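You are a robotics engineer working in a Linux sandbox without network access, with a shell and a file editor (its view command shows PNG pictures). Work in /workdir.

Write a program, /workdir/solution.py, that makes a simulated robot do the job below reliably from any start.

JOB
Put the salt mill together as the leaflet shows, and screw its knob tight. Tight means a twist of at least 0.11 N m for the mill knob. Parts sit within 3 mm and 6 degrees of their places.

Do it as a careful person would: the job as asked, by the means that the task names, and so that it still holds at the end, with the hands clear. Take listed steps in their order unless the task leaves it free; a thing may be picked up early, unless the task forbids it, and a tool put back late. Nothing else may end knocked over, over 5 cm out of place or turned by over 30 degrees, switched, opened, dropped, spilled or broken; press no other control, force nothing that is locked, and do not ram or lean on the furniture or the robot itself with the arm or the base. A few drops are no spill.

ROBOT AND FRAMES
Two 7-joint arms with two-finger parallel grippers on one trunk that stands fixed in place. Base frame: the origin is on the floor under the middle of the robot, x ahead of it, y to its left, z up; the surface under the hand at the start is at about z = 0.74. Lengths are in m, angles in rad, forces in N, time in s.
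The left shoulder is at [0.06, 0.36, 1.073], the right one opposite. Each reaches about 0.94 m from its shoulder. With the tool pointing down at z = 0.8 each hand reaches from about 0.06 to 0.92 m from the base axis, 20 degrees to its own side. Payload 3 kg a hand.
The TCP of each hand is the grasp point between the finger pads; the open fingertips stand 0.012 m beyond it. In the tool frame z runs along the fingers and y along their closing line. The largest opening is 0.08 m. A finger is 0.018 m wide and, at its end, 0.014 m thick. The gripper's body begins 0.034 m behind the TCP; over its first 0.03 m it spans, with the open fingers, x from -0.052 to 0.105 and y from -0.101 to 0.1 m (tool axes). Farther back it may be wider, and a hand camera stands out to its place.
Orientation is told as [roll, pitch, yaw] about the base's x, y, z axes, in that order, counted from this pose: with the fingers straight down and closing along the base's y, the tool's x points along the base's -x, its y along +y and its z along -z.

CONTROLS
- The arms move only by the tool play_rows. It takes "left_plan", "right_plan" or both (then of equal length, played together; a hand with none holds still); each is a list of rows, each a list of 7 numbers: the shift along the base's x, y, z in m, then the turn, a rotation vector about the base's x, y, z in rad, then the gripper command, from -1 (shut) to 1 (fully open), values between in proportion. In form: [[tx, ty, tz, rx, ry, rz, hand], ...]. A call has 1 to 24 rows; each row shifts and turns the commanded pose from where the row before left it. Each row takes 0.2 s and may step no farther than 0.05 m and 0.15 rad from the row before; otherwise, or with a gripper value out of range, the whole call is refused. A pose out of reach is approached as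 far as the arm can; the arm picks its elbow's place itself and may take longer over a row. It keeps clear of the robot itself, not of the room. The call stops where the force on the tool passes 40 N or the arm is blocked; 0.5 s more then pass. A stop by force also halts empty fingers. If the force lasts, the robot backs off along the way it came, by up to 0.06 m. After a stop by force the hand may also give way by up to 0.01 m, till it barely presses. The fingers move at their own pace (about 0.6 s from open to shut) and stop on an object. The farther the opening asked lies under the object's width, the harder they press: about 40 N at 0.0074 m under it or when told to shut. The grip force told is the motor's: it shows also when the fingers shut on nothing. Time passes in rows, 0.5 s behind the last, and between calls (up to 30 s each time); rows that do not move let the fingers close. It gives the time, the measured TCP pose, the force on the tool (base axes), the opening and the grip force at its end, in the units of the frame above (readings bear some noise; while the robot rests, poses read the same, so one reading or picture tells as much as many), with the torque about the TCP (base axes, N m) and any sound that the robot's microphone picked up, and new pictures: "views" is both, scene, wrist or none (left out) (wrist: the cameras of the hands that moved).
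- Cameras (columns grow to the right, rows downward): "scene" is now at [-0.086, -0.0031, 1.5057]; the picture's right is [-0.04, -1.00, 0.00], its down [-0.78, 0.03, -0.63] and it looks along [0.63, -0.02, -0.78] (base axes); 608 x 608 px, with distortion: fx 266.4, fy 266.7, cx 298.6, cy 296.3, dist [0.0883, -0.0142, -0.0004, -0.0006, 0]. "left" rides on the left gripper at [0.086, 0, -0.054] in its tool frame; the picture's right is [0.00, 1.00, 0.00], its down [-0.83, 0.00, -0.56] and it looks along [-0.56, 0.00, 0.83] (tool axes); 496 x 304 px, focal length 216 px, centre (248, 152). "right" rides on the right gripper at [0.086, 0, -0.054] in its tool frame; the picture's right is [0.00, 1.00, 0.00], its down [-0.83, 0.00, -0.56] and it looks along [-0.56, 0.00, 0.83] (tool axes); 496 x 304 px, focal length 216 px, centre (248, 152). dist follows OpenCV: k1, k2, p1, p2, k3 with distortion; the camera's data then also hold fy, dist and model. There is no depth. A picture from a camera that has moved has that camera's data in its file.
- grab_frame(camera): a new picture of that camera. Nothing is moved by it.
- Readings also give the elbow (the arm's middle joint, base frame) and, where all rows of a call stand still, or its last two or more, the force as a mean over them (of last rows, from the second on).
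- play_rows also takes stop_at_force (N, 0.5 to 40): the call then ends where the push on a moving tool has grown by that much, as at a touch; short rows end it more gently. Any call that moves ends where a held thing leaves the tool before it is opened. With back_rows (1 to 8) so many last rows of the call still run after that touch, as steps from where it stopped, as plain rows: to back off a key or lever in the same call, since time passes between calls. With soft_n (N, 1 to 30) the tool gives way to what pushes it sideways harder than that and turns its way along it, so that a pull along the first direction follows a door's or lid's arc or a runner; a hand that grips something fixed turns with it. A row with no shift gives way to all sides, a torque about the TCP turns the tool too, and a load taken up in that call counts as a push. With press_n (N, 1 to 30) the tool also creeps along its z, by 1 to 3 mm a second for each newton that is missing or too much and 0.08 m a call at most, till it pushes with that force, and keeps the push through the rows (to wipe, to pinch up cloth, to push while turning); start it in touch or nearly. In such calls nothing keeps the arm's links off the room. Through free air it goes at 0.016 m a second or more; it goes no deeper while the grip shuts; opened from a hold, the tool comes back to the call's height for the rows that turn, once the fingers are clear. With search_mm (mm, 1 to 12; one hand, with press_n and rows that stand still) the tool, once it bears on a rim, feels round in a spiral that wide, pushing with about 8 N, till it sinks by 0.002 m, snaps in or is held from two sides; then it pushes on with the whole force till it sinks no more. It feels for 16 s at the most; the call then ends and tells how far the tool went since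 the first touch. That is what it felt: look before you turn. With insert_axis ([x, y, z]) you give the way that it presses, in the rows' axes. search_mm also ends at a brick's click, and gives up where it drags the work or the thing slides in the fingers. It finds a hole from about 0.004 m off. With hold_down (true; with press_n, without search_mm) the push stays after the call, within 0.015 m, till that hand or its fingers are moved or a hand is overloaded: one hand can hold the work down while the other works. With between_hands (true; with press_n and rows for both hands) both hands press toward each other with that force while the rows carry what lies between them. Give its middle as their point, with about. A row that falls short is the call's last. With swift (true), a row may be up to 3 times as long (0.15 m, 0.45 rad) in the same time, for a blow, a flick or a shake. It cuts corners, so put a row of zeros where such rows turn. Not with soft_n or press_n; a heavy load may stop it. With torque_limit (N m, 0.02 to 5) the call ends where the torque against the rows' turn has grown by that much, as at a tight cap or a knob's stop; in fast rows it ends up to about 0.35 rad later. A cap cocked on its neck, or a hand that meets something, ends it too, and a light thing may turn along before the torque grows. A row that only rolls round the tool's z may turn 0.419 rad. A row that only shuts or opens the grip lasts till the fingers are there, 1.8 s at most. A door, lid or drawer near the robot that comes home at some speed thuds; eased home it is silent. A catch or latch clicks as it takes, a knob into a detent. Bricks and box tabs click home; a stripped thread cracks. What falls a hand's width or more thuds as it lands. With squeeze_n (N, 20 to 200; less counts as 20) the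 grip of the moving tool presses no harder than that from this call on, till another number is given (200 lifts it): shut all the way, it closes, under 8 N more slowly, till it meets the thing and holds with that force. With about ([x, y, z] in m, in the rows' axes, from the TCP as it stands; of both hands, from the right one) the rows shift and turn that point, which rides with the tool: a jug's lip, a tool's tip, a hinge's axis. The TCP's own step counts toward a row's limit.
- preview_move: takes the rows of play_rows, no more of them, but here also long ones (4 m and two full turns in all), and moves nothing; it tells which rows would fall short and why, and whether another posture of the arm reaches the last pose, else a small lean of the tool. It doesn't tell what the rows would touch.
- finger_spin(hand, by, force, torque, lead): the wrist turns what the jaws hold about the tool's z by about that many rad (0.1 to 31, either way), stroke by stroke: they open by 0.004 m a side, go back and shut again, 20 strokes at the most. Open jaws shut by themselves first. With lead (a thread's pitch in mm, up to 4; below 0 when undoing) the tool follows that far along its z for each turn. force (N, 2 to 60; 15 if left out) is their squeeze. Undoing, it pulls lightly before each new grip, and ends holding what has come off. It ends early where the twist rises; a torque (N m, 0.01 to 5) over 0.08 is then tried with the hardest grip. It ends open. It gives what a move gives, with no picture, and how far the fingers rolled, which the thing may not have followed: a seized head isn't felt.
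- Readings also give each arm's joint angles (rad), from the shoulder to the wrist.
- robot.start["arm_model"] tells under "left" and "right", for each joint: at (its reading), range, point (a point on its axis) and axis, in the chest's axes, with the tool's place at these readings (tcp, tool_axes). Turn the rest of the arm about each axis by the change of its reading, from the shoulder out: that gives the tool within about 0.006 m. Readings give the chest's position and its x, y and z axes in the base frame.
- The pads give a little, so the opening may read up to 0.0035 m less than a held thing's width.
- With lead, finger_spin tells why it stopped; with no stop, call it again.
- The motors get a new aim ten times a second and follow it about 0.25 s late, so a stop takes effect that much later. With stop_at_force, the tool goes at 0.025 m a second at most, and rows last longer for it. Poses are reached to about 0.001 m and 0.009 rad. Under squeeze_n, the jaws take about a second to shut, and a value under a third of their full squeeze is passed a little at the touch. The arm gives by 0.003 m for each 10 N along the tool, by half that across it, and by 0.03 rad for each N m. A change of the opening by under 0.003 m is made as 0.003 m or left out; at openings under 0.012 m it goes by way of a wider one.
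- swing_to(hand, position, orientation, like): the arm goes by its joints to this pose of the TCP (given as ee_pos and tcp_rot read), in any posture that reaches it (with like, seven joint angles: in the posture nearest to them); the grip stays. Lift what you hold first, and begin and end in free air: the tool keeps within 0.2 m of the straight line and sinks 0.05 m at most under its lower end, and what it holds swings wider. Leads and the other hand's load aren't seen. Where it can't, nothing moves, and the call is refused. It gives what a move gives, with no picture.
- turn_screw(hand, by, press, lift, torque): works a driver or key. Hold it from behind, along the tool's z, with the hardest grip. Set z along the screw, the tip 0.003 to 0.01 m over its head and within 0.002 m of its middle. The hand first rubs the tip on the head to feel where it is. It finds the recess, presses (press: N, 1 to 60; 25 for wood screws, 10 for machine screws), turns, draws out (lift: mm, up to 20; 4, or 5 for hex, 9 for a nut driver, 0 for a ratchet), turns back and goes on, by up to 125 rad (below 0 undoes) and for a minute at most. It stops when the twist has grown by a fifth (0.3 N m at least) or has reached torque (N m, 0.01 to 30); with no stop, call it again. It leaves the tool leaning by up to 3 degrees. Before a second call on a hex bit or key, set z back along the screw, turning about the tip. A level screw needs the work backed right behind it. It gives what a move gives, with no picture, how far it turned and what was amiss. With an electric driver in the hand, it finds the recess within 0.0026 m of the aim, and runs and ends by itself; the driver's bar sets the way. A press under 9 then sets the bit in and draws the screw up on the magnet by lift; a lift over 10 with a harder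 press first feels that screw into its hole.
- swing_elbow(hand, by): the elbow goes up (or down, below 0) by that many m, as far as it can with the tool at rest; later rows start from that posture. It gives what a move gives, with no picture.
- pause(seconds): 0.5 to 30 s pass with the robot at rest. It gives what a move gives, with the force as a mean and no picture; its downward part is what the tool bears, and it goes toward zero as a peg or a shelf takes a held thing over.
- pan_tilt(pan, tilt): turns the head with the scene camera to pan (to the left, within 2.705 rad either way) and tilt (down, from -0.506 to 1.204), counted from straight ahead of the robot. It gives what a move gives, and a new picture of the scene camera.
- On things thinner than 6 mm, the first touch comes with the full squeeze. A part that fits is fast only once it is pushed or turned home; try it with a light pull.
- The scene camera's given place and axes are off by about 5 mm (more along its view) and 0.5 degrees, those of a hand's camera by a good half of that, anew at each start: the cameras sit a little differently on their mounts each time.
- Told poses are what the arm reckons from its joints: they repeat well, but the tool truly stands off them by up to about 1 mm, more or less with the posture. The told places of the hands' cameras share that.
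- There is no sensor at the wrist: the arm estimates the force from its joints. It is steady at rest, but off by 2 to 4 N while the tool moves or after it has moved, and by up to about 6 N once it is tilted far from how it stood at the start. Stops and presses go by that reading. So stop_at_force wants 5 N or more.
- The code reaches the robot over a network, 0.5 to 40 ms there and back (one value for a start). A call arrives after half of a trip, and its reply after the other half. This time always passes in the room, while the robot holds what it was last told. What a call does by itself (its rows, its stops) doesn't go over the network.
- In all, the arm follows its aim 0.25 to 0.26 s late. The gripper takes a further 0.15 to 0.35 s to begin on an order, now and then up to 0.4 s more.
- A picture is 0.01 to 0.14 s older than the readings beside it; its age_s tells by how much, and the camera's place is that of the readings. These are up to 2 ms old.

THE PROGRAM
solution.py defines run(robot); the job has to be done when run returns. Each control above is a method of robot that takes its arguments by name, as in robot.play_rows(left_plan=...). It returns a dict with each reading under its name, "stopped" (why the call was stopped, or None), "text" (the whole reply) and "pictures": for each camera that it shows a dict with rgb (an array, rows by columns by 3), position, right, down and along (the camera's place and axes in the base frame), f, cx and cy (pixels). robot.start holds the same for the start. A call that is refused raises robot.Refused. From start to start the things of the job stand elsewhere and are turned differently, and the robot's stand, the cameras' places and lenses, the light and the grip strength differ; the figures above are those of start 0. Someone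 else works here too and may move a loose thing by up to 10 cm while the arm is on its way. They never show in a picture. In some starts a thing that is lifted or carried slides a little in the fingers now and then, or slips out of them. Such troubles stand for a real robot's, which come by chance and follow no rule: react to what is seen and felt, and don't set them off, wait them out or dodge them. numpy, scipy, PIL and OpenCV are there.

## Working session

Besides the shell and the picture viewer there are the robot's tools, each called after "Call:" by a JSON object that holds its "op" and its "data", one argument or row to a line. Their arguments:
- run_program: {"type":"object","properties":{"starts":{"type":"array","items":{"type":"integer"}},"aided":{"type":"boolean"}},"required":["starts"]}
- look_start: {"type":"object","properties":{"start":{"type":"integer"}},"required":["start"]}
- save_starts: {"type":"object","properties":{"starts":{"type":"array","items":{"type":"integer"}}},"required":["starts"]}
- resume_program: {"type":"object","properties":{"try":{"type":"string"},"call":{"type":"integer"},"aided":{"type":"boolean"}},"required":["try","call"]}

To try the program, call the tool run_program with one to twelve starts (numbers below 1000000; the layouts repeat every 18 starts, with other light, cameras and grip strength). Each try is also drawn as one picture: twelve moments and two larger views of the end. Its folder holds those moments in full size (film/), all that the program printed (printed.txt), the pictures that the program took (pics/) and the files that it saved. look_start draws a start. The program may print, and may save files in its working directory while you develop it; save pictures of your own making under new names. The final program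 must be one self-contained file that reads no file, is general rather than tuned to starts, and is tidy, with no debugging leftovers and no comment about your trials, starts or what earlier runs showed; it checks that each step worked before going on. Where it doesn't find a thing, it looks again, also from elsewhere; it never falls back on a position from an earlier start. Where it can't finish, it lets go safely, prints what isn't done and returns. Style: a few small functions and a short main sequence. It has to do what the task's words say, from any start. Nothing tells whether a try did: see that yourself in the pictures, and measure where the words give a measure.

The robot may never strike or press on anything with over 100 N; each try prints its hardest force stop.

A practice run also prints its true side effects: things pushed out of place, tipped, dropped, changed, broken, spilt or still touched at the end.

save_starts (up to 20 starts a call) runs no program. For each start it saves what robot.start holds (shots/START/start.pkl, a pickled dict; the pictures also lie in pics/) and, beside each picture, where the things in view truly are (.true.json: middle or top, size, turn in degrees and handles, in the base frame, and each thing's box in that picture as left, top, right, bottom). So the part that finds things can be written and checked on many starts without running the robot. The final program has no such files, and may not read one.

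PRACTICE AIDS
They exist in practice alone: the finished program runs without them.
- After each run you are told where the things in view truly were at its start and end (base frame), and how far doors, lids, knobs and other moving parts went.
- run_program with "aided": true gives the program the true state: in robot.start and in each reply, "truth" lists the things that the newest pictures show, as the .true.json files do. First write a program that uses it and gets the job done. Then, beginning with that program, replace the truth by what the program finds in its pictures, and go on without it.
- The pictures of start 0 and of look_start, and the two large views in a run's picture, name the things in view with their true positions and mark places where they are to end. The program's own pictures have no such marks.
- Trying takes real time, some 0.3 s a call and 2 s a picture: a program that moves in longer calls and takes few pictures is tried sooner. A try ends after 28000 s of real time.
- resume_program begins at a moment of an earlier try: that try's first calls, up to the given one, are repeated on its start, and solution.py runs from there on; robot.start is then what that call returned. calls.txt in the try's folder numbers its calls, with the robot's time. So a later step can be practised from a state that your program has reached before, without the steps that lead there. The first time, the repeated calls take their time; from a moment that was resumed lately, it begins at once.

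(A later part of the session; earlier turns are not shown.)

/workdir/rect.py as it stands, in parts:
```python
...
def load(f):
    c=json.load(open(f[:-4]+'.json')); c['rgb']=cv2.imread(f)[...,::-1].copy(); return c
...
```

```bash
cd /workdir
mkdir -p src; cat > src/a_head.py <<'E'
"""Assemble the salt mill on its shaft, in the leaflet's order, and screw its knob tight."""
import math
from collections import namedtuple

import cv2
import numpy as np
from scipy.optimize import least_squares, linear_sum_assignment
from scipy.spatial.transform import Rotation

TABLE = 0.74
TIP = TABLE + 0.163            # top of the shaft
UP = np.array([0.0, 0.0, 1.0])
LEAN = math.radians(45)        # leaning so, the hand passes the shaft and its camera looks down on it
TRAVEL = 1.06                  # height at which an empty hand clears everything

# radius and height of each part, height of the grasp over its underside, and where that ends up
Part = namedtuple("Part", "radius height grasp seat")
PARTS = {
    "foot": Part(0.037, 0.014, None, 0.0),
    "cone": Part(0.013, 0.019, 0.017, 0.014),
    "ring": Part(0.020, 0.020, 0.017, 0.014),
    "spring": Part(0.0062, 0.019, 0.017, 0.033),
    "housing": Part(0.0285, 0.050, 0.042, 0.014),
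    "barrel": Part(0.024, 0.060, 0.050, 0.056),
    "plate": Part(0.026, 0.015, 0.017, 0.110),
    "head": Part(0.026, 0.026, 0.017, 0.125),
    "knob": Part(0.012, 0.018, 0.014, 0.151),
}


class Trouble(Exception):
    """A step can't be finished."""
E
cat > src/b_arm.py <<'E'


# ---------------------------------------------------------------- arms

# Place of the TCP, heading of the tool's x (not wrapped; pi at the start) and lean, camera side up.
Pose = namedtuple("Pose", "p heading lean")


def flat(angle):
    return np.array([math.cos(angle), math.sin(angle), 0.0])


def wrap(angle, period=2 * math.pi):
    return (angle + period / 2) % period - period / 2


def at(xy, z):
    return np.array([xy[0], xy[1], z])


def tool_axes(pose):
    x = math.cos(pose.lean) * flat(pose.heading) + math.sin(pose.lean) * UP
    z = math.sin(pose.lean) * flat(pose.heading) - math.cos(pose.lean) * UP
    return np.column_stack([x, np.cross(z, x), z])


def between(a, b, step, turn):
    """Poses from a (left out) to b, no farther apart than step and turn."""
    angle = math.hypot(b.heading - a.heading, b.lean - a.lean)
    n = max(1, math.ceil(max(np.linalg.norm(b.p - a.p) / step, angle / turn)))
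    return [Pose(*(u + (v - u) * k / n for u, v in zip(a, b))) for k in range(1, n + 1)]


class Chain:
    """The kinematics of one arm."""

    def __init__(self, model, chest):
        self.zero = np.array(model["at"])
        self.low, self.high = np.array(model["range"]).T
        self.axes = np.array(model["axis"])
        self.axes /= np.linalg.norm(self.axes, axis=1)[:, None]
        self.points = np.array(model["point"]) + chest
        self.tcp = np.array(model["tcp"]) + chest
        self.tool = Rotation.from_matrix(np.array(model["tool_axes"]).T).as_matrix()

    def forward(self, q):
        """The TCP, the tool's axes, and a point and the axis of each joint."""
        turns = Rotation.from_rotvec(self.axes * (q - self.zero)[:, None]).as_matrix()
        rot, shift, points, axes = np.eye(3), np.zeros(3), np.empty((7, 3)), np.empty((7, 3))
        for i in range(7):
            points[i], axes[i] = rot @ self.points[i] + shift, rot @ self.axes[i]
            rot = rot @ turns[i]
            shift = points[i] - rot @ self.points[i]
        return rot @ self.tcp + shift, rot @ self.tool, points, axes

    def inverse(self, pose, q):
        """Joint angles near q that reach the pose well within their ranges, or None."""
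        goal = tool_axes(pose)
        for _ in range(30):
            tcp, tool, points, axes = self.forward(q)
            error = np.r_[pose.p - tcp, 0.3 * Rotation.from_matrix(goal @ tool.T).as_rotvec()]
            jac = np.vstack([np.cross(axes, tcp - points).T, 0.3 * axes.T])
            inv = jac.T @ np.linalg.inv(jac @ jac.T + 1e-4 * np.eye(6))
            ease = -0.3 * ((2 * q - self.low - self.high) / (self.high - self.low)) ** 7
            ease[2] -= 0.2 * q[2]
            step = inv @ error + ease - inv @ (jac @ ease)
            q = np.clip(q + step * min(1.0, 0.3 / np.abs(step).max()), self.low, self.high)
            if np.linalg.norm(error) < 1e-3:
                return q if self.margin(q) > 0.2 else None
        return None

    def margin(self, q):
        """How far the nearest joint is from its end, a stretched elbow counting as one."""
        return min(np.minimum(q - self.low, self.high - q).min(), q[3] - 0.45)


class Arm:
    """One arm with its gripper and camera."""

    def __init__(self, robot, side):
        self.robot, self.side = robot, side
        self.sign = 1 if side == "left" else -1
        self.chain = Chain(robot.start["arm_model"][side], np.array(robot.start["chest position"]))
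        self.shoulder = self.chain.points[0]
        self.reply = robot.start
        self.heading, self.grip = math.pi, 1.0

    def read(self, name):
        return np.array(self.reply[f"{self.side}_{name}"])

    @property
    def axes(self):
        return Rotation.from_euler("xyz", self.read("tcp_rot")).as_matrix() @ np.diag([-1.0, 1.0, -1.0])

    @property
    def pose(self):
        x, y, z = self.axes.T
        heading = self.heading + wrap(math.atan2(y[0], -y[1]) - self.heading)
        return Pose(self.read("ee_pos"), heading, math.atan2(x[2], -z[2]))

    @property
    def width(self):
        return float(self.read("width"))

    def play(self, rows, **options):
        self.reply = self.robot.play_rows(**{f"{self.side}_plan": rows}, **options)
        return self.reply["stopped"]

    def move(self, *goals, step=0.04, turn=0.12, **options):
        """Go straight from pose to pose. Returns why the arm stopped short, or None."""
        poses = [self.pose]
        for goal in goals:
            poses += between(poses[-1], goal, step, turn)
        axes = [self.axes] + [tool_axes(pose) for pose in poses[1:]]
        rows = [[*(b.p - a.p).tolist(), *Rotation.from_matrix(v @ u.T).as_rotvec().tolist(), self.grip]
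                for a, b, u, v in zip(poses, poses[1:], axes, axes[1:])]
        for first in range(0, len(rows), 24):
            stopped = self.play(rows[first:first + 24], **options)
            self.heading = poses[min(first + 12, len(rows))].heading
            self.heading = self.pose.heading
            if stopped:
                return stopped
        return None

    def settle(self, goal, tolerance=0.0004):
        """Go to a nearby pose and trim away what is left of the error."""
        for _ in range(4):
            stopped = self.move(goal, step=0.015, turn=0.06)
            turned = Rotation.from_matrix(self.axes @ tool_axes(goal).T).magnitude()
            if stopped or (np.linalg.norm(self.pose.p - goal.p) < tolerance and turned < 0.006):
                break
        return stopped

    def jaws(self, width, **options):
        self.grip = min(1.0, max(-1.0, width / 0.04 - 1))
        self.play([[0.0] * 6 + [self.grip]], **options)

    def wait(self, seconds=0.5):
        self.reply = self.robot.pause(seconds=seconds)
E
cat > src/c_plan.py <<'E'


# ---------------------------------------------------------------- clearance and planning

# The hand as balls (x, y, z, radius in mm, tool frame): body, side block, camera and wrist.
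HAND = 1e-3 * np.array(
    [(0, y, z, 24) for y in range(-80, 81, 20) for z in (-58, -80, -95)]
    + [(-42, y, z, 14) for y in (-8, 8) for z in (-56, -75)]
    + [(35, 0, -92, 7), (50, 0, -86, 7), (65, 0, -81, 7), (91, 0, -68, 19)]
    + [(0, 0, z, 47) for z in (-140, -175, -215, -255)] + [(-25, y, -140, 32) for y in (-60, 60)])
FINGER = 1e-3 * np.array([(0, 7, 2, 11), (0, 14, -15, 12), (0, 18, -30, 13)])
CARD_WIDTH, CARD_DEPTH, CARD_HEIGHT = 0.42, 0.19, 0.265


def balls(arm, pose, q, opening):
    """The hand, the fingers and the forearm as balls in the base frame; the fingers come first."""
    finger = FINGER + [0, opening / 2, 0, 0]
    hand = np.vstack([finger, finger * [1, -1, 1, 1], HAND])
    joints = arm.chain.forward(q)[2]
    forearm = np.linspace(joints[3], joints[4], 7)
    centres = np.vstack([hand[:, :3] @ tool_axes(pose).T + pose.p, forearm])
    return centres, np.r_[hand[:, 3], np.full(7, 0.065)]


class Bench:
    """Where things stand: the loose parts, the foot with what is on it, and the leaflet."""

    def __init__(self):
        self.places = {}
        self.card = None       # middle of the leaflet's lower edge, and the heading it leans in
        self.built = []

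    def posts(self, skip):
        """Upright cylinders (x, y, radius, top) that stand in for the parts."""
        posts = [(*xy, PARTS[name].radius, TABLE + PARTS[name].height)
                 for name, xy in self.places.items() if name not in skip]
        if "mill" not in skip:
            foot = self.places["foot"]
            posts.append((*foot, 0.003, TIP))
            posts += [(*foot, PARTS[name].radius, TABLE + PARTS[name].seat + PARTS[name].height)
                      for name in self.built]
        return np.array(posts).reshape(-1, 4)

    def gaps(self, centres, skip=()):
        """How far each point is from the nearest part or from the leaflet."""
        posts = self.posts(skip)
        out = np.linalg.norm(centres[:, None, :2] - posts[:, :2], axis=2) - posts[:, 2]
        over = centres[:, None, 2] - posts[:, 3]
        gaps = np.hypot(np.maximum(out, 0), np.maximum(over, 0)).min(axis=1, initial=1.0)
        rel = centres - at(self.card[:2], TABLE)
        back, side = rel @ flat(self.card[2]), rel @ flat(self.card[2] + math.pi / 2)
        front = (rel[:, 2] * CARD_DEPTH - back * CARD_HEIGHT) / math.hypot(CARD_DEPTH, CARD_HEIGHT)
        outside = np.maximum([front, np.abs(side) - CARD_WIDTH / 2, rel[:, 2] - CARD_HEIGHT], 0)
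        return np.minimum(gaps, np.maximum(np.hypot(*outside[:2]), outside[2]) - 0.008)

    def clearance(self, arm, pose, q, opening, skip=()):
        centres, radii = balls(arm, pose, q, opening)
        if (centres[:, 2] - radii)[6:].min() < TABLE + 0.004:
            return -1.0
        return (self.gaps(centres, skip) - radii).min()

    def follow(self, arm, poses, q, opening, skip=()):
        """Check a way through the poses: (least clearance, least joint margin, last angles) or None."""
        way = poses[:1]
        for goal in poses[1:]:
            way += between(way[-1], goal, 0.04, 0.25)
        gap = margin = 1.0
        for pose in way:
            q = arm.chain.inverse(pose, q)
            if q is None:
                return None
            gap = min(gap, self.clearance(arm, pose, q, opening, skip))
            margin = min(margin, arm.chain.margin(q))
        return gap, margin, q


def posture(arm, pose):
    """The joint angles that the arm takes when it goes to a pose from its usual posture."""
    bearing = math.atan2(*(pose.p - arm.shoulder)[1::-1])
    q = arm.chain.zero
    near = Pose(at(arm.shoulder + 0.58 * flat(bearing), 1.0), math.pi + bearing, 0.0)
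    for step in [near] + between(near, pose._replace(p=near.p), 1.0, 0.6) + [pose]:
        q = arm.chain.inverse(step, q)
        if q is None:
            return None
    return q


Stance = namedtuple("Stance", "heading q merit")


def stances(bench, arm, xy, heights, lean, opening, skip, headings=None):
    """The headings at which the hand can work over a place between two heights, the best first."""
    offset = np.asarray(xy) - arm.shoulder[:2]
    if np.linalg.norm(offset) > 0.94:
        return []
    if headings is None:
        headings = math.atan2(offset[1], offset[0]) + np.radians(np.arange(30, 331, 15))
    found = []
    for heading in headings:
        poses = [Pose(at(xy, z), heading, lean) for z in heights]
        q = posture(arm, poses[0])
        check = None if q is None else bench.follow(arm, poses, q, opening, skip)
        if check and check[0] > 0.004:
            found.append(Stance(heading, q, min(check[0], 0.025) / 0.025 + min(check[1], 0.7) / 0.7))
    return sorted(found, key=lambda stance: -stance.merit)
E
cat > t_plan.py <<'E'
import sys,json,pickle,time,types
exec(''.join(open('src/'+f).read() for f in ['a_head.py','b_arm.py','c_plan.py']))
NAMES={'mill foot':'foot','grinding cone':'cone','grinding ring':'ring','mill spring':'spring','mill housing':'housing','clear barrel':'barrel','barrel plate':'plate','mill head':'head','mill knob':'knob'}
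for s in range(18):
    t={}
    for c in ['scene','left','right']:
        for x in json.load(open(f'shots/{s}/pics/000_{c}.true.json'))['things']: t[x['name']]=x
    rb=types.SimpleNamespace(start=pickle.load(open(f'shots/{s}/start.pkl','rb')))
    arms=[Arm(rb,'left'),Arm(rb,'right')]
    b=Bench(); b.places={NAMES[n]:np.array(x['centre'][:2]) for n,x in t.items() if n in NAMES}
    if 'salt mill leaflet' in t:
        L=t['salt mill leaflet']; a=math.radians(L['yaw']+90); b.card=(*(np.array(L['centre'][:2])-0.0965*flat(a)[:2]),a)
    else: b.card=(max(p[0]+0.04 for p in b.places.values() if abs(p[1]+0.1)<0.22),-0.1,0)
    out=[]; t0=time.time()
    for n in list(PARTS)[1:]:
        P=PARTS[n]; lean=0 if n=='knob' else LEAN; op=min(0.08,2*P.radius+0.026); r=''
        for a in arms:
            p=stances(b,a,b.places[n],[TIP+0.03+P.grasp,TABLE+P.grasp],lean,op,(n,))
            q=stances(b,a,b.places['foot'],[TIP+0.03+P.grasp,max(0.815,TABLE+P.seat+P.grasp)],lean,op,(n,'mill','foot'))
            r+=f'{a.side[0]}{len(p)}/{len(q)} '
        out.append(n+':'+r); del b.places[n]; b.built.append(n)
    print(s,'%.0fs'%(time.time()-t0),'| '.join(out))
E
python3 t_plan.py
```

```text
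0 3s cone:l18/10 r7/14 | ring:l8/10 r6/14 | spring:l7/10 r4/14 | housing:l0/10 r9/14 | barrel:l13/10 r9/14 | plate:l5/10 r10/14 | head:l14/10 r0/14 | knob:l0/18 r18/18 
1 3s cone:l21/5 r6/9 | ring:l19/5 r13/9 | spring:l4/5 r3/9 | housing:l12/5 r21/9 | barrel:l13/6 r8/12 | plate:l0/6 r9/12 | head:l3/6 r0/12 | knob:l0/0 r0/18 
2 3s cone:l13/8 r15/21 | ring:l15/8 r20/21 | spring:l5/8 r3/21 | housing:l0/8 r12/20 | barrel:l11/8 r8/20 | plate:l0/8 r21/21 | head:l21/8 r12/21 | knob:l0/0 r10/18 
3 3s cone:l9/10 r4/21 | ring:l4/10 r4/21 | spring:l0/10 r0/21 | housing:l21/10 r21/21 | barrel:l18/10 r12/21 | plate:l0/10 r21/21 | head:l21/10 r4/21 | knob:l9/18 r10/18 
4 3s cone:l5/14 r6/4 | ring:l7/14 r7/4 | spring:l4/14 r4/4 | housing:l2/14 r11/3 | barrel:l8/14 r21/5 | plate:l0/14 r11/6 | head:l21/14 r21/6 | knob:l0/18 r18/0 
5 3s cone:l14/6 r0/16 | ring:l12/6 r21/16 | spring:l12/6 r15/16 | housing:l0/6 r8/16 | barrel:l5/5 r6/16 | plate:l0/6 r3/16 | head:l9/6 r4/16 | knob:l0/0 r6/18 
6 3s cone:l5/21 r0/21 | ring:l6/21 r19/21 | spring:l2/21 r11/21 | housing:l2/21 r1/20 | barrel:l4/21 r4/20 | plate:l0/21 r8/21 | head:l16/21 r5/21 | knob:l0/18 r18/18 
7 3s cone:l4/12 r6/21 | ring:l4/12 r6/21 | spring:l7/12 r0/21 | housing:l0/12 r7/21 | barrel:l6/12 r0/21 | plate:l0/12 r11/21 | head:l8/12 r8/21 | knob:l0/18 r18/18 
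8 3s cone:l4/12 r6/21 | ring:l0/12 r3/21 | spring:l15/12 r3/21 | housing:l0/12 r15/21 | barrel:l21/12 r14/21 | plate:l0/12 r0/21 | head:l11/12 r13/21 | knob:l0/18 r18/18 
9 3s cone:l18/21 r5/21 | ring:l6/21 r6/21 | spring:l1/21 r11/21 | housing:l0/21 r21/21 | barrel:l16/21 r21/21 | plate:l0/21 r15/21 | head:l12/21 r14/21 | knob:l0/18 r18/18 
10 3s cone:l10/18 r10/14 | ring:l5/18 r6/14 | spring:l16/18 r4/14 | housing:l2/16 r14/14 | barrel:l3/16 r4/14 | plate:l0/18 r21/14 | head:l12/18 r0/14 | knob:l0/18 r18/18 
11 3s cone:l10/12 r0/14 | ring:l15/12 r19/14 | spring:l3/12 r2/14 | housing:l0/12 r14/14 | barrel:l21/12 r10/14 | plate:l0/12 r18/14 | head:l7/12 r3/14 | knob:l18/18 r18/18 
12 3s cone:l0/12 r13/21 | ring:l0/12 r8/21 | spring:l10/12 r6/21 | housing:l0/12 r0/21 | barrel:l5/12 r16/21 | plate:l0/12 r20/21 | head:l10/12 r12/21 | knob:l0/18 r18/18 
13 3s cone:l3/12 r3/21 | ring:l19/12 r19/21 | spring:l21/12 r16/21 | housing:l0/12 r21/21 | barrel:l2/12 r5/21 | plate:l13/12 r8/21 | head:l4/12 r0/21 | knob:l18/18 r18/18 
14 3s cone:l1/21 r0/14 | ring:l0/21 r14/14 | spring:l5/21 r10/14 | housing:l0/21 r5/14 | barrel:l8/21 r21/14 | plate:l6/21 r7/14 | head:l7/21 r0/14 | knob:l18/18 r18/18 
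15 4s cone:l2/12 r2/1 | ring:l0/12 r3/1 | spring:l0/12 r0/1 | housing:l0/12 r16/1 | barrel:l10/12 r21/1 | plate:l8/12 r12/1 | head:l0/12 r2/3 | knob:l0/18 r18/0 
16 3s cone:l2/21 r4/10 | ring:l3/21 r17/10 | spring:l1/21 r5/10 | housing:l0/21 r5/10 | barrel:l14/21 r21/12 | plate:l10/21 r7/12 | head:l10/21 r21/12 | knob:l0/18 r18/18 
17 3s cone:l10/0 r8/12 | ring:l3/0 r10/12 | spring:l0/0 r5/12 | housing:l0/0 r11/12 | barrel:l16/0 r21/12 | plate:l12/0 r18/14 | head:l21/0 r12/14 | knob:l18/0 r18/18 
```

```bash
cd /workdir; cat > src/x_aid.py <<'E'

NAMES={'mill foot':'foot','grinding cone':'cone','grinding ring':'ring','mill spring':'spring','mill housing':'housing','clear barrel':'barrel','barrel plate':'plate','mill head':'head','mill knob':'knob','salt mill leaflet':'card'}
TRUTH={}
def note(o):
    for x in o.get('truth') or []: TRUTH[NAMES[x['name']]]=x
def snap(arm,tag=''):
    o=arm.robot.grab_frame(camera=arm.side); note(o)
    LOG.append(dict(tag=tag,side=arm.side,pic=o['pictures'][arm.side],truth=dict(TRUTH),tcp=arm.pose.p,axes=arm.axes,width=arm.width))
    return o['pictures'][arm.side]
LOG=[]
def dump():
    import pickle; pickle.dump(LOG,open('log.pkl','wb'))
def tr(n):
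    x=TRUTH[n]; return f"{n} {x['centre']} yaw {x['yaw']} tilt {x['tilt']} z {x['foot_top_z']}"
def txy(n): return np.array(TRUTH[n]['centre'][:2])
def extra(o): return [l for l in o['text'].split('\n') if not l.startswith(('left','right','chest','head p'))]
def park(arm):
    here=arm.pose
    goal=Pose(np.array([0.33,0.62*arm.sign,1.1]),math.pi+0.7*arm.sign,0.0)
    if np.linalg.norm(here.p-goal.p)<0.02: return
    arm.move(here._replace(p=at(here.p,max(here.p[2],TRAVEL))),goal)
def travel(arm,goal):
    here=arm.pose
    arm.move(here._replace(p=at(here.p,TRAVEL)),goal._replace(p=at(goal.p,TRAVEL)),goal)
def setup(robot):
    note(robot.start)
    arms=[Arm(robot,'left'),Arm(robot,'right')]
    for a in arms: park(a)
    note(robot.grab_frame(camera='scene'))
    b=Bench(); b.places={n:txy(n) for n in PARTS if n in TRUTH}
    if 'card' in TRUTH:
        L=TRUTH['card']; a=math.radians(L['yaw']+90); b.card=(*(txy('card')-0.0965*flat(a)[:2]),a)
    else: b.card=(max(p[0]+0.04 for p in b.places.values() if abs(p[1]+0.1)<0.22),-0.1,0)
    return arms,b
def aided_part(arms,b,n,dyaw=0.0,dx=0.0):
    P=PARTS[n]; lean=0 if n=='knob' else LEAN; op=min(0.08,2*P.radius+0.026); top=TIP+0.03+P.grasp
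    low=max(0.815,TABLE+P.seat+P.grasp)
    best=None
    for a in arms:
        ps=stances(b,a,b.places[n],[top,TABLE+P.grasp],lean,op,(n,))
        qs=stances(b,a,b.places['foot'],[top,low],lean,op,(n,'mill','foot'))
        for p in ps:
            for q in qs:
                m=p.merit+q.merit-0.3*abs(p.heading-q.heading)
                if best is None or m>best[0]: best=(m,a,p,q)
    m,a,p,q=best
    for o in arms:
        if o is not a: park(o)
    a.jaws(op)
    travel(a,Pose(at(b.places[n],TABLE+P.height+0.05),p.heading,lean))
    snap(a,n+' hover')
    print(n,a.side,'head %.2f->%.2f'%(p.heading,q.heading),'q',np.round(a.read('joint angles'),2),'mine',np.round(posture(a,a.pose),2))
    a.settle(Pose(at(txy(n),TABLE+P.height+0.03),p.heading,lean))
    a.settle(Pose(at(txy(n),TABLE+P.grasp),p.heading,lean))
    snap(a,n+' around'); print('  before',tr(n))
    a.jaws(0,squeeze_n=25); a.wait()
    snap(a,n+' held'); print('  held',a.width,a.pose.p,tr(n))
    del b.places[n]
    F=txy('foot'); h=q.heading
    if n=='cone': h=p.heading+math.radians(TRUTH['foot']['yaw']-TRUTH['cone']['yaw']+dyaw); h=q.heading+wrap(h-q.heading,math.pi/2)
    a.move(a.pose._replace(p=at(a.pose.p,top)),Pose(at(F-0.04*flat(h)[:2],top),h,lean))
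    a.settle(Pose(at(F-(P.radius+0.012)*flat(h)[:2],TIP+0.008+P.grasp),h,lean)); snap(a,n+' back')
    off=txy(n)-a.pose.p[:2]
    if np.linalg.norm(off)<0.0012: off*=0
    F=txy('foot')-off+dx*flat(h)[:2]
    a.settle(Pose(at(F,TIP+0.004+P.grasp),h,lean)); snap(a,n+' over'); print('  over',off,tr(n),tr('foot'))
    st=a.move(Pose(at(F,low-0.002),h,lean),step=0.005,stop_at_force=6); a.wait()
    snap(a,n+' down'); print('  down',a.pose.p,a.read('ft_force'),st and st[:30],tr(n),extra(a.reply))
    if n=='knob': return a
    a.jaws(a.width+0.016); print('  ',extra(a.reply)); a.wait(); snap(a,n+' free')
    a.move(a.pose._replace(p=at(a.pose.p,TIP+0.03)))
    snap(a,n+' done'); print('  done',tr(n),tr('foot'))
    b.built.append(n)
    return a
E
cat > src/x_main.py <<'E'
def run(robot):
    arms,b=setup(robot)
    try:
        for n in list(PARTS)[1:]: a=aided_part(arms,b,n)
        for k in range(3):
            a.reply=robot.finger_spin(hand=a.side,by=6.3,force=15,torque=0.15,lead=1.0)
            print(extra(a.reply),a.pose.p,a.read('ft_force'),a.read('ft_torque'),[k for k in a.reply if not k.startswith(('left','right'))])
            snap(a,'spun'); print(tr('knob'),tr('foot'))
    finally: dump()
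E
cat src/a_head.py src/b_arm.py src/c_plan.py src/x_aid.py src/x_main.py > solution.py
```

```text
(no output)
```

Call:
{"op": "run_program", "data": {
  "starts": [10],
  "aided": true
}}

```text
start 10: the program crashed; ended at 45 s after 40 calls; force stops 0; side effects: none; picture: runs/006_start10/film.png
truly, at the start (base frame, m): mill foot middle [0.615, 0.029, 0.821], turned 0.0 degrees; grinding cone middle [0.535, -0.024, 0.749], turned 56.0 degrees; grinding ring middle [0.629, -0.126, 0.75], turned -52.0 degrees; mill spring middle [0.627, 0.192, 0.749], turned -73.0 degrees; mill housing middle [0.735, -0.185, 0.765], turned -4.0 degrees; clear barrel middle [0.734, 0.026, 0.77], turned 68.0 degrees; barrel plate middle [0.621, -0.373, 0.747], turned 104.0 degrees; mill head middle [0.756, 0.251, 0.753], turned 105.0 degrees; mill knob middle [0.574, -0.279, 0.749], turned -118.0 degrees; salt mill leaflet middle [0.919, -0.061, 0.873], turned -88.0 degrees
truly, at the end (base frame, m): mill foot middle [0.615, 0.029, 0.821], turned 0.0 degrees; grinding cone middle [0.615, 0.029, 0.763], turned 90.0 degrees; grinding ring middle [0.629, -0.126, 0.75], turned -52.0 degrees; mill spring middle [0.627, 0.192, 0.749], turned -73.0 degrees; mill housing middle [0.735, -0.185, 0.765], turned -4.0 degrees; clear barrel middle [0.734, 0.026, 0.77], turned 68.0 degrees; barrel plate middle [0.621, -0.373, 0.747], turned 104.0 degrees; mill head middle [0.756, 0.251, 0.753], turned 105.0 degrees; mill knob middle [0.574, -0.279, 0.749], turned -118.0 degrees; salt mill leaflet middle [0.919, -0.061, 0.873], turned -88.0 degrees
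cone right head 1.40->1.40 q [0.17 0.56 0.41 2.15 1.66 0.4  0.64] mine [0.49 0.51 0.07 2.16 1.73 0.55 0.68]
  before cone [0.535, -0.024, 0.749] yaw 56.0 tilt 0 z [0.74, 0.759]
  held 0.0251 [ 0.535  -0.0244  0.7578] cone [0.535, -0.023, 0.75] yaw 56.0 tilt 0 z [0.74, 0.759]
  over [-0.0004  0.0014] cone [0.615, 0.028, 0.916] yaw 90.0 tilt 0 z [0.906, 0.926] foot [0.615, 0.029, 0.821] yaw 0.0 tilt 0 z [0.74, 0.903]
  down [0.615  0.0283 0.8143] [ 0.7 -1.3 -0.6] None cone [0.615, 0.029, 0.806] yaw 90.0 tilt 0 z [0.797, 0.816] ['clock: 36.7']
   ['clock: 37.8']
  done cone [0.615, 0.029, 0.763] yaw 90.0 tilt 0 z [0.754, 0.773] foot [0.615, 0.029, 0.821] yaw 0.0 tilt 0 z [0.74, 0.903]
Traceback (most recent call last):
  File "solution.py", line 355, in run
    for n in list(PARTS)[1:]: a=aided_part(arms,b,n)
                                ~~~~~~~~~~^^^^^^^^^^
  File "solution.py", line 329, in aided_part
    print(n,a.side,'head %.2f->%.2f'%(p.heading,q.heading),'q',np.round(a.read('joint angles'),2),'mine',np.round(posture(a,a.pose),2))
                                                                                                         ~~~~~~~~^^^^^^^^^^^^^^^^^^^^^
TypeError: unsupported operand type(s) for *: 'NoneType' and 'float'
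```

```bash
cd /workdir; ls runs/006*; cat runs/006*/printed.txt | cut -c1-260
```

```text
calls.txt
film
film.png
log.pkl
pics
printed.txt
solution.py
cone right head 1.40->1.40 q [0.17 0.56 0.41 2.15 1.66 0.4  0.64] mine [0.49 0.51 0.07 2.16 1.73 0.55 0.68]
  before cone [0.535, -0.024, 0.749] yaw 56.0 tilt 0 z [0.74, 0.759]
  held 0.0251 [ 0.535  -0.0244  0.7578] cone [0.535, -0.023, 0.75] yaw 56.0 tilt 0 z [0.74, 0.759]
  over [-0.0004  0.0014] cone [0.615, 0.028, 0.916] yaw 90.0 tilt 0 z [0.906, 0.926] foot [0.615, 0.029, 0.821] yaw 0.0 tilt 0 z [0.74, 0.903]
  down [0.615  0.0283 0.8143] [ 0.7 -1.3 -0.6] None cone [0.615, 0.029, 0.806] yaw 90.0 tilt 0 z [0.797, 0.816] ['clock: 36.7']
   ['clock: 37.8']
  done cone [0.615, 0.029, 0.763] yaw 90.0 tilt 0 z [0.754, 0.773] foot [0.615, 0.029, 0.821] yaw 0.0 tilt 0 z [0.74, 0.903]
Traceback (most recent call last):
  File "solution.py", line 355, in run
    for n in list(PARTS)[1:]: a=aided_part(arms,b,n)
                                ~~~~~~~~~~^^^^^^^^^^
  File "solution.py", line 329, in aided_part
    print(n,a.side,'head %.2f->%.2f'%(p.heading,q.heading),'q',np.round(a.read('joint angles'),2),'mine',np.round(posture(a,a.pose),2))
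                                                                                                         ~~~~~~~~^^^^^^^^^^^^^^^^^^^^^
TypeError: unsupported operand type(s) for *: 'NoneType' and 'float'
```

```bash
cd /workdir; sed -i "s/'mine',np.round(posture(a,a.pose),2))/'mine',np.round(b.follow(a,[Pose(at(b.places[n],top),p.heading,lean),a.pose],p.q,op)[2],2))/" src/x_aid.py
python3 - <<'E'
s=open('/workdir/src/b_arm.py').read()
s=s.replace('''        """How far the nearest joint is from its end, a stretched elbow counting as one."""
        return min(np.minimum(q - self.low, self.high - q).min(), q[3] - 0.45)''','''        """How far the nearest joint is from its end; a stretched elbow or wrist counts as one."""
        return min(np.minimum(q - self.low, self.high - q).min(), q[3] - 0.45, q[5] - 0.05)''')
open('/workdir/src/b_arm.py','w').write(s)
E
cat src/a_head.py src/b_arm.py src/c_plan.py src/x_aid.py src/x_main.py > solution.py
```

```text
(no output)
```

Call:
{"op": "run_program", "data": {
  "starts": [10],
  "aided": true
}}

```text
start 10: the program ran to its end; ended at 384 s after 276 calls; force stops 0; side effects: none; picture: runs/007_start10/film.png
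truly, at the start (base frame, m): mill foot middle [0.615, 0.029, 0.821], turned 0.0 degrees; grinding cone middle [0.535, -0.024, 0.749], turned 56.0 degrees; grinding ring middle [0.629, -0.126, 0.75], turned -52.0 degrees; mill spring middle [0.627, 0.192, 0.749], turned -73.0 degrees; mill housing middle [0.735, -0.185, 0.765], turned -4.0 degrees; clear barrel middle [0.734, 0.026, 0.77], turned 68.0 degrees; barrel plate middle [0.621, -0.373, 0.747], turned 104.0 degrees; mill head middle [0.756, 0.251, 0.753], turned 105.0 degrees; mill knob middle [0.574, -0.279, 0.749], turned -118.0 degrees; salt mill leaflet middle [0.919, -0.061, 0.873], turned -88.0 degrees
truly, at the end (base frame, m): mill foot middle [0.613, 0.032, 0.821], turned -26.0 degrees; grinding cone middle [0.613, 0.033, 0.763], turned 63.0 degrees; grinding ring middle [0.613, 0.032, 0.764], turned -71.0 degrees; mill spring middle [0.613, 0.033, 0.782], turned -97.0 degrees; mill housing middle [0.614, 0.032, 0.779], turned -25.0 degrees; clear barrel middle [0.613, 0.032, 0.827], turned 37.0 degrees; barrel plate middle [0.612, 0.033, 0.858], turned 83.0 degrees; mill head middle [0.612, 0.033, 0.879], turned 71.0 degrees; mill knob middle [0.613, 0.032, 0.904], turned -140.0 degrees; salt mill leaflet middle [0.919, -0.061, 0.873], turned -88.0 degrees
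858] yaw 111.0 tilt 0 z [0.851, 0.866] foot [0.615, 0.029, 0.821] yaw 0.0 tilt 0 z [0.74, 0.903]
head left head 4.82->4.70 q [ 0.28  0.88 -0.35  1.54  1.28  1.12  0.9 ] mine [-0.    0.84  0.01  1.55  1.02  0.96  0.97]
  before head [0.756, 0.251, 0.753] yaw 105.0 tilt 0 z [0.74, 0.766]
  held 0.0565 [0.7558 0.2514 0.7565] head [0.756, 0.251, 0.753] yaw 105.0 tilt 0 z [0.74, 0.766]
  over [0. 0.] head [0.614, 0.029, 0.921] yaw 98.0 tilt 1 z [0.907, 0.934] foot [0.615, 0.029, 0.821] yaw 0.0 tilt 0 z [0.74, 0.903]
  down [0.6153 0.0288 0.8825] [0.6 0.1 1.1] stopped in row 9 (left hand):  head [0.615, 0.029, 0.879] yaw 98.0 tilt 0 z [0.866, 0.892] ['clock: 270.2']
   ['clock: 271.1']
  done head [0.615, 0.029, 0.879] yaw 98.0 tilt 0 z [0.866, 0.892] foot [0.615, 0.029, 0.821] yaw 0.0 tilt 0 z [0.74, 0.903]
knob right head 5.92->5.85 q [ 0.73  0.47 -0.52  2.3   0.5   0.48 -2.97] mine [ 0.12  0.4   0.04  2.32 -0.04  0.42 -2.59]
  before knob [0.574, -0.279, 0.749] yaw -118.0 tilt 0 z [0.74, 0.758]
  held 0.025 [ 0.5748 -0.2783  0.7539] knob [0.575, -0.277, 0.749] yaw -120.0 tilt 0 z [0.74, 0.759]
  over [-0.  0.] knob [0.615, 0.029, 0.917] yaw -124.0 tilt 1 z [0.907, 0.926] foot [0.615, 0.029, 0.821] yaw 0.0 tilt 0 z [0.74, 0.903]
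  down [0.6158 0.029  0.9116] [-1.7 -3.3  1.2] stopped in row 4 (right hand): knob [0.615, 0.03, 0.907] yaw -126.0 tilt 0 z [0.898, 0.917] ['clock: 306.7']
['clock: 326.3', 'fingers rolled: 6.301', 'strokes: 3'] [0.6147 0.0302 0.9116] [-1.7 -2.5  0.1] [ 0.24 -0.26 -0.16] ['stopped', 'text', 'clock', 'chest position', 'chest axes', 'head pan, tilt', 'fingers rolled', 'strokes', 'truth', 'pictures']
knob [0.615, 0.032, 0.906] yaw -139.0 tilt 0 z [0.897, 0.915] foot [0.615, 0.032, 0.821] yaw -10.0 tilt 0 z [0.74, 0.903]
['clock: 355.3', 'fingers rolled: 6.301', 'strokes: 3'] [0.6141 0.0299 0.9111] [-2.3 -1.2 -0.6] [ 0.06 -0.18 -0.14] ['stopped', 'text', 'clock', 'chest position', 'chest axes', 'head pan, tilt', 'fingers rolled', 'strokes', 'truth', 'pictures']
knob [0.612, 0.03, 0.905] yaw -140.0 tilt 0 z [0.896, 0.914] foot [0.612, 0.03, 0.821] yaw -22.0 tilt 0 z [0.74, 0.903]
['clock: 384.3', 'fingers rolled: 6.301', 'strokes: 3'] [0.6131 0.0312 0.9111] [-1.3 -3.  -1. ] [ 0.38  0.   -0.12] ['stopped', 'text', 'clock', 'chest position', 'chest axes', 'head pan, tilt', 'fingers rolled', 'strokes', 'truth', 'pictures']
knob [0.613, 0.032, 0.904] yaw -140.0 tilt 0 z [0.895, 0.913] foot [0.613, 0.032, 0.821] yaw -26.0 tilt 0 z [0.74, 0.903]
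```

```bash
cd /workdir; cat runs/007*/printed.txt | cut -c1-330 | head -42
```

```text
cone left head 1.41->1.30 q [ 0.66  0.88  0.26  1.48 -0.76  1.48 -0.5 ] mine [ 0.84  0.86  0.02  1.49 -0.6   1.41 -0.58]
  before cone [0.535, -0.024, 0.749] yaw 56.0 tilt 0 z [0.74, 0.759]
  held 0.0252 [ 0.5351 -0.0243  0.7573] cone [0.535, -0.024, 0.75] yaw 56.0 tilt 0 z [0.74, 0.759]
  over [-0.  0.] cone [0.614, 0.03, 0.916] yaw 90.0 tilt 0 z [0.907, 0.926] foot [0.615, 0.029, 0.821] yaw 0.0 tilt 0 z [0.74, 0.903]
  down [0.6152 0.0289 0.8132] [0.2 0.3 3. ] None cone [0.615, 0.029, 0.806] yaw 90.0 tilt 0 z [0.796, 0.815] ['clock: 38.9']
   ['clock: 39.8']
  done cone [0.615, 0.029, 0.763] yaw 90.0 tilt 0 z [0.754, 0.773] foot [0.615, 0.029, 0.821] yaw 0.0 tilt 0 z [0.74, 0.903]
ring left head 0.34->0.51 q [ 0.7   0.98 -0.06  0.75 -0.34  2.1  -0.56] mine [ 0.69  0.98 -0.05  0.76 -0.35  2.1  -0.56]
  before ring [0.629, -0.126, 0.75] yaw -52.0 tilt 0 z [0.74, 0.76]
  held 0.0394 [ 0.6285 -0.1256  0.7573] ring [0.629, -0.126, 0.75] yaw -52.0 tilt 0 z [0.74, 0.76]
  over [0. 0.] ring [0.616, 0.029, 0.917] yaw -42.0 tilt 0 z [0.907, 0.927] foot [0.615, 0.029, 0.821] yaw 0.0 tilt 0 z [0.74, 0.903]
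  down [0.6153 0.0291 0.8116] [-0.1 -1.3  2.3] None ring [0.616, 0.029, 0.804] yaw -42.0 tilt 0 z [0.794, 0.815] ['clock: 75.9']
   ['clock: 77.0']
  done ring [0.615, 0.029, 0.764] yaw -44.0 tilt 0 z [0.754, 0.774] foot [0.615, 0.029, 0.821] yaw 0.0 tilt 0 z [0.74, 0.903]
spring left head 3.90->3.91 q [ 0.32  0.83 -0.25  1.57  0.75  1.45  0.48] mine [0.11 0.81 0.   1.59 0.59 1.37 0.56]
  before spring [0.627, 0.192, 0.749] yaw -73.0 tilt 0 z [0.74, 0.759]
  held 0.0118 [0.6277 0.1916 0.7577] spring [0.628, 0.191, 0.75] yaw -71.0 tilt 0 z [0.74, 0.759]
  over [ 0. -0.] spring [0.615, 0.028, 0.916] yaw -70.0 tilt 0 z [0.906, 0.925] foot [0.615, 0.029, 0.821] yaw 0.0 tilt 0 z [0.74, 0.903]
  down [0.6147 0.0284 0.8131] [0.8 0.  0.7] None spring [0.615, 0.028, 0.805] yaw -70.0 tilt 0 z [0.795, 0.814] ['clock: 114.4']
   ['clock: 115.3']
  done spring [0.615, 0.029, 0.782] yaw -71.0 tilt 0 z [0.773, 0.792] foot [0.615, 0.029, 0.821] yaw 0.0 tilt 0 z [0.74, 0.903]
housing right head 4.97->5.06 q [ 0.36  0.86  0.09  1.43 -0.92  1.21 -0.9 ] mine [ 0.42  0.86 -0.    1.43 -0.85  1.18 -0.93]
  before housing [0.735, -0.185, 0.765] yaw -4.0 tilt 0 z [0.74, 0.79]
  held 0.0566 [ 0.7351 -0.1851  0.782 ] housing [0.735, -0.185, 0.765] yaw -3.0 tilt 0 z [0.74, 0.79]
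  over [-0.  0.] housing [0.615, 0.029, 0.932] yaw 2.0 tilt 0 z [0.907, 0.958] foot [0.615, 0.029, 0.821] yaw 0.0 tilt 0 z [0.74, 0.903]
  down [0.6148 0.0286 0.8118] [-2.2 -2.2  1.2] None housing [0.615, 0.029, 0.795] yaw 2.0 tilt 1 z [0.77, 0.82] ['clock: 156.4']
   ['clock: 157.5']
  done housing [0.615, 0.029, 0.779] yaw 2.0 tilt 0 z [0.754, 0.804] foot [0.615, 0.029, 0.821] yaw 0.0 tilt 0 z [0.74, 0.903]
barrel left head 4.51->4.44 q [ 0.44  0.93 -0.18  1.32  1.09  1.11  1.08] mine [0.31 0.92 0.01 1.33 0.95 1.04 1.12]
  before barrel [0.734, 0.026, 0.77] yaw 68.0 tilt 0 z [0.74, 0.8]
  held 0.047 [0.7339 0.026  0.79  ] barrel [0.734, 0.027, 0.77] yaw 68.0 tilt 0 z [0.74, 0.8]
  over [0. 0.] barrel [0.615, 0.029, 0.937] yaw 64.0 tilt 0 z [0.906, 0.967] foot [0.615, 0.029, 0.821] yaw 0.0 tilt 0 z [0.74, 0.903]
  down [0.6147 0.0283 0.8469] [ 0.6 -0.3  0.4] stopped in row 23 (left hand): barrel [0.615, 0.029, 0.827] yaw 63.0 tilt 0 z [0.797, 0.857] ['clock: 197.2']
   ['clock: 198.3']
  done barrel [0.615, 0.029, 0.827] yaw 63.0 tilt 0 z [0.797, 0.857] foot [0.615, 0.029, 0.821] yaw 0.0 tilt 0 z [0.74, 0.903]
plate right head 1.81->1.92 q [-0.12  0.67 -0.1   1.86  0.83  1.2   0.56] mine [-0.21  0.67  0.    1.86  0.77  1.16  0.6 ]
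  before plate [0.621, -0.373, 0.747] yaw 104.0 tilt 0 z [0.74, 0.755]
  held 0.0522 [ 0.621  -0.3734  0.7565] plate [0.621, -0.373, 0.748] yaw 104.0 tilt 0 z [0.74, 0.755]
  over [-0.  0.] plate [0.614, 0.029, 0.915] yaw 111.0 tilt 0 z [0.908, 0.923] foot [0.615, 0.029, 0.821] yaw 0.0 tilt 0 z [0.74, 0.903]
  down [0.6154 0.0293 0.867 ] [-2.8 -0.8  3. ] None plate [0.615, 0.029, 0.858] yaw 111.0 tilt 0 z [0.851, 0.866] ['clock: 232.9']
   ['clock: 234.5']
  done plate [0.615, 0.029, 0.858] yaw 111.0 tilt 0 z [0.851, 0.866] foot [0.615, 0.029, 0.821] yaw 0.0 tilt 0 z [0.74, 0.903]
```

```bash
cd /workdir
tail -12 runs/007_start10/calls.txt; cat > src/x_main.py <<'E'
def run(robot):
    print([k for k in robot.start if not k.startswith(('left','right'))])
    for k in range(4):
        o=robot.finger_spin(hand='right',by=6.3,force=15,torque=0.15,lead=1.0)
        print(extra(o),o['right_ee_pos'],o['right_ft_force'],o['right_ft_torque'],o['stopped'])
        note(robot.grab_frame(camera='right')); print(tr('knob'),tr('foot'))
E
cat src/a_head.py src/b_arm.py src/c_plan.py src/x_aid.py src/x_main.py > solution.py
```

```text
265 303.5 s grab_frame
266 304.4 s play_rows
267 304.4 s grab_frame
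268 305.7 s play_rows
269 306.7 s pause
270 306.7 s grab_frame
271 326.3 s finger_spin
272 326.3 s grab_frame
273 355.3 s finger_spin
274 355.3 s grab_frame
275 384.3 s finger_spin
276 384.3 s grab_frame
```

Call:
{"op": "resume_program", "data": {
  "try": "007_start10",
  "call": 275,
  "aided": true
}}

```text
start 10: the program ran to its end; ended at 502 s after 8 calls; force stops 0; side effects: none; picture: runs/008_start10/film.png
truly, at the start (base frame, m): mill foot middle [0.615, 0.029, 0.821], turned 0.0 degrees; grinding cone middle [0.535, -0.024, 0.749], turned 56.0 degrees; grinding ring middle [0.629, -0.126, 0.75], turned -52.0 degrees; mill spring middle [0.627, 0.192, 0.749], turned -73.0 degrees; mill housing middle [0.735, -0.185, 0.765], turned -4.0 degrees; clear barrel middle [0.734, 0.026, 0.77], turned 68.0 degrees; barrel plate middle [0.621, -0.373, 0.747], turned 104.0 degrees; mill head middle [0.756, 0.251, 0.753], turned 105.0 degrees; mill knob middle [0.574, -0.279, 0.749], turned -118.0 degrees; salt mill leaflet middle [0.919, -0.061, 0.873], turned -88.0 degrees
truly, at the end (base frame, m): mill foot middle [0.611, 0.036, 0.821], turned -13.0 degrees; grinding cone middle [0.611, 0.036, 0.763], turned 76.0 degrees; grinding ring middle [0.611, 0.036, 0.764], turned -58.0 degrees; mill spring middle [0.611, 0.036, 0.782], turned -84.0 degrees; mill housing middle [0.611, 0.036, 0.779], turned -12.0 degrees; clear barrel middle [0.61, 0.036, 0.827], turned 50.0 degrees; barrel plate middle [0.61, 0.036, 0.858], turned 97.0 degrees; mill head middle [0.611, 0.036, 0.879], turned 84.0 degrees; mill knob middle [0.611, 0.036, 0.901], turned -144.0 degrees; salt mill leaflet middle [0.919, -0.061, 0.873], turned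 -88.0 degrees
['stopped', 'text', 'clock', 'chest position', 'chest axes', 'head pan, tilt', 'fingers rolled', 'strokes', 'truth', 'pictures', 'arm_model']
['clock: 413.6', 'fingers rolled: 6.301', 'strokes: 3'] [0.6137, 0.0321, 0.9109] [-1.3, -1.4, -1.0] [0.16, -0.1, -0.18] None
knob [0.612, 0.032, 0.903] yaw -142.0 tilt 0 z [0.894, 0.912] foot [0.612, 0.032, 0.821] yaw -28.0 tilt 0 z [0.74, 0.903]
['clock: 442.2', 'fingers rolled: 6.301', 'strokes: 3'] [0.6139, 0.0325, 0.9105] [0.0, -1.2, -0.6] [0.24, -0.06, -0.18] None
knob [0.612, 0.033, 0.902] yaw -143.0 tilt 0 z [0.893, 0.911] foot [0.612, 0.033, 0.821] yaw -31.0 tilt 0 z [0.74, 0.903]
['clock: 470.2', 'fingers rolled: 6.301', 'strokes: 3'] [0.6126, 0.0334, 0.91] [-2.0, -1.2, 0.2] [0.1, -0.31, -0.18] None
knob [0.612, 0.034, 0.901] yaw -144.0 tilt 0 z [0.892, 0.91] foot [0.612, 0.034, 0.821] yaw -35.0 tilt 0 z [0.74, 0.903]
['clock: 501.8', 'fingers rolled: 6.301', 'strokes: 3'] [0.6123, 0.0333, 0.9101] [-2.4, -1.8, -0.2] [0.28, -0.14, -0.07] None
knob [0.611, 0.036, 0.901] yaw -144.0 tilt 0 z [0.892, 0.91] foot [0.611, 0.036, 0.821] yaw -13.0 tilt 0 z [0.74, 0.903]
```

```bash
cd /workdir; tail -3 runs/008_start10/calls.txt; cat > src/x_main.py <<'E'
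def run(robot):
    a=Arm(robot,'right'); a.heading=5.0
    note(robot.grab_frame(camera='right')); print(a.pose,a.read('joint angles'),a.width,[l for l in robot.start['text'].split('\n') if 'allow' in l])
    a.jaws(0.04)
    a.settle(Pose(at(txy('knob'),0.906),3.2,0.0))
    a.wait(); print('free',a.read('ft_force'),a.read('ft_torque'))
    for k in range(2):
        a.play([[0,0,0,0,0,0.03,a.grip]]*2); print('back',a.read('ft_force'),a.read('ft_torque'))
    for k in range(3):
        a.play([[0,0,0,0,0,-0.03,a.grip]]*2); print('fwd',a.read('ft_force'),a.read('ft_torque'))
    a.jaws(0,squeeze_n=200); a.wait(); print('shut',a.width,a.read('gripper_force'),a.read('ft_force'),a.read('ft_torque'))
    a.play([[0,0,0,0,0,0,a.grip]]*10,press_n=20); print('press',a.pose.p,a.read('ft_force'),a.read('ft_torque'),extra(a.reply))
    for k in range(14):
        st=a.play([[0,0,0,0,0,-0.015,a.grip]]*4,press_n=20)
        note(robot.grab_frame(camera='right'))
        print('%.1f'%math.degrees(a.pose.heading),a.pose.p,a.read('ft_force'),a.read('ft_torque'),extra(a.reply)[1:],st,'knob',TRUTH['knob']['yaw'],TRUTH['knob']['foot_top_z'],'foot',TRUTH['foot']['yaw'],txy('foot'))
E
cat src/a_head.py src/b_arm.py src/c_plan.py src/x_aid.py src/x_main.py > solution.py
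```

```text
281 470.2 s grab_frame
282 501.8 s finger_spin
283 501.8 s grab_frame
```

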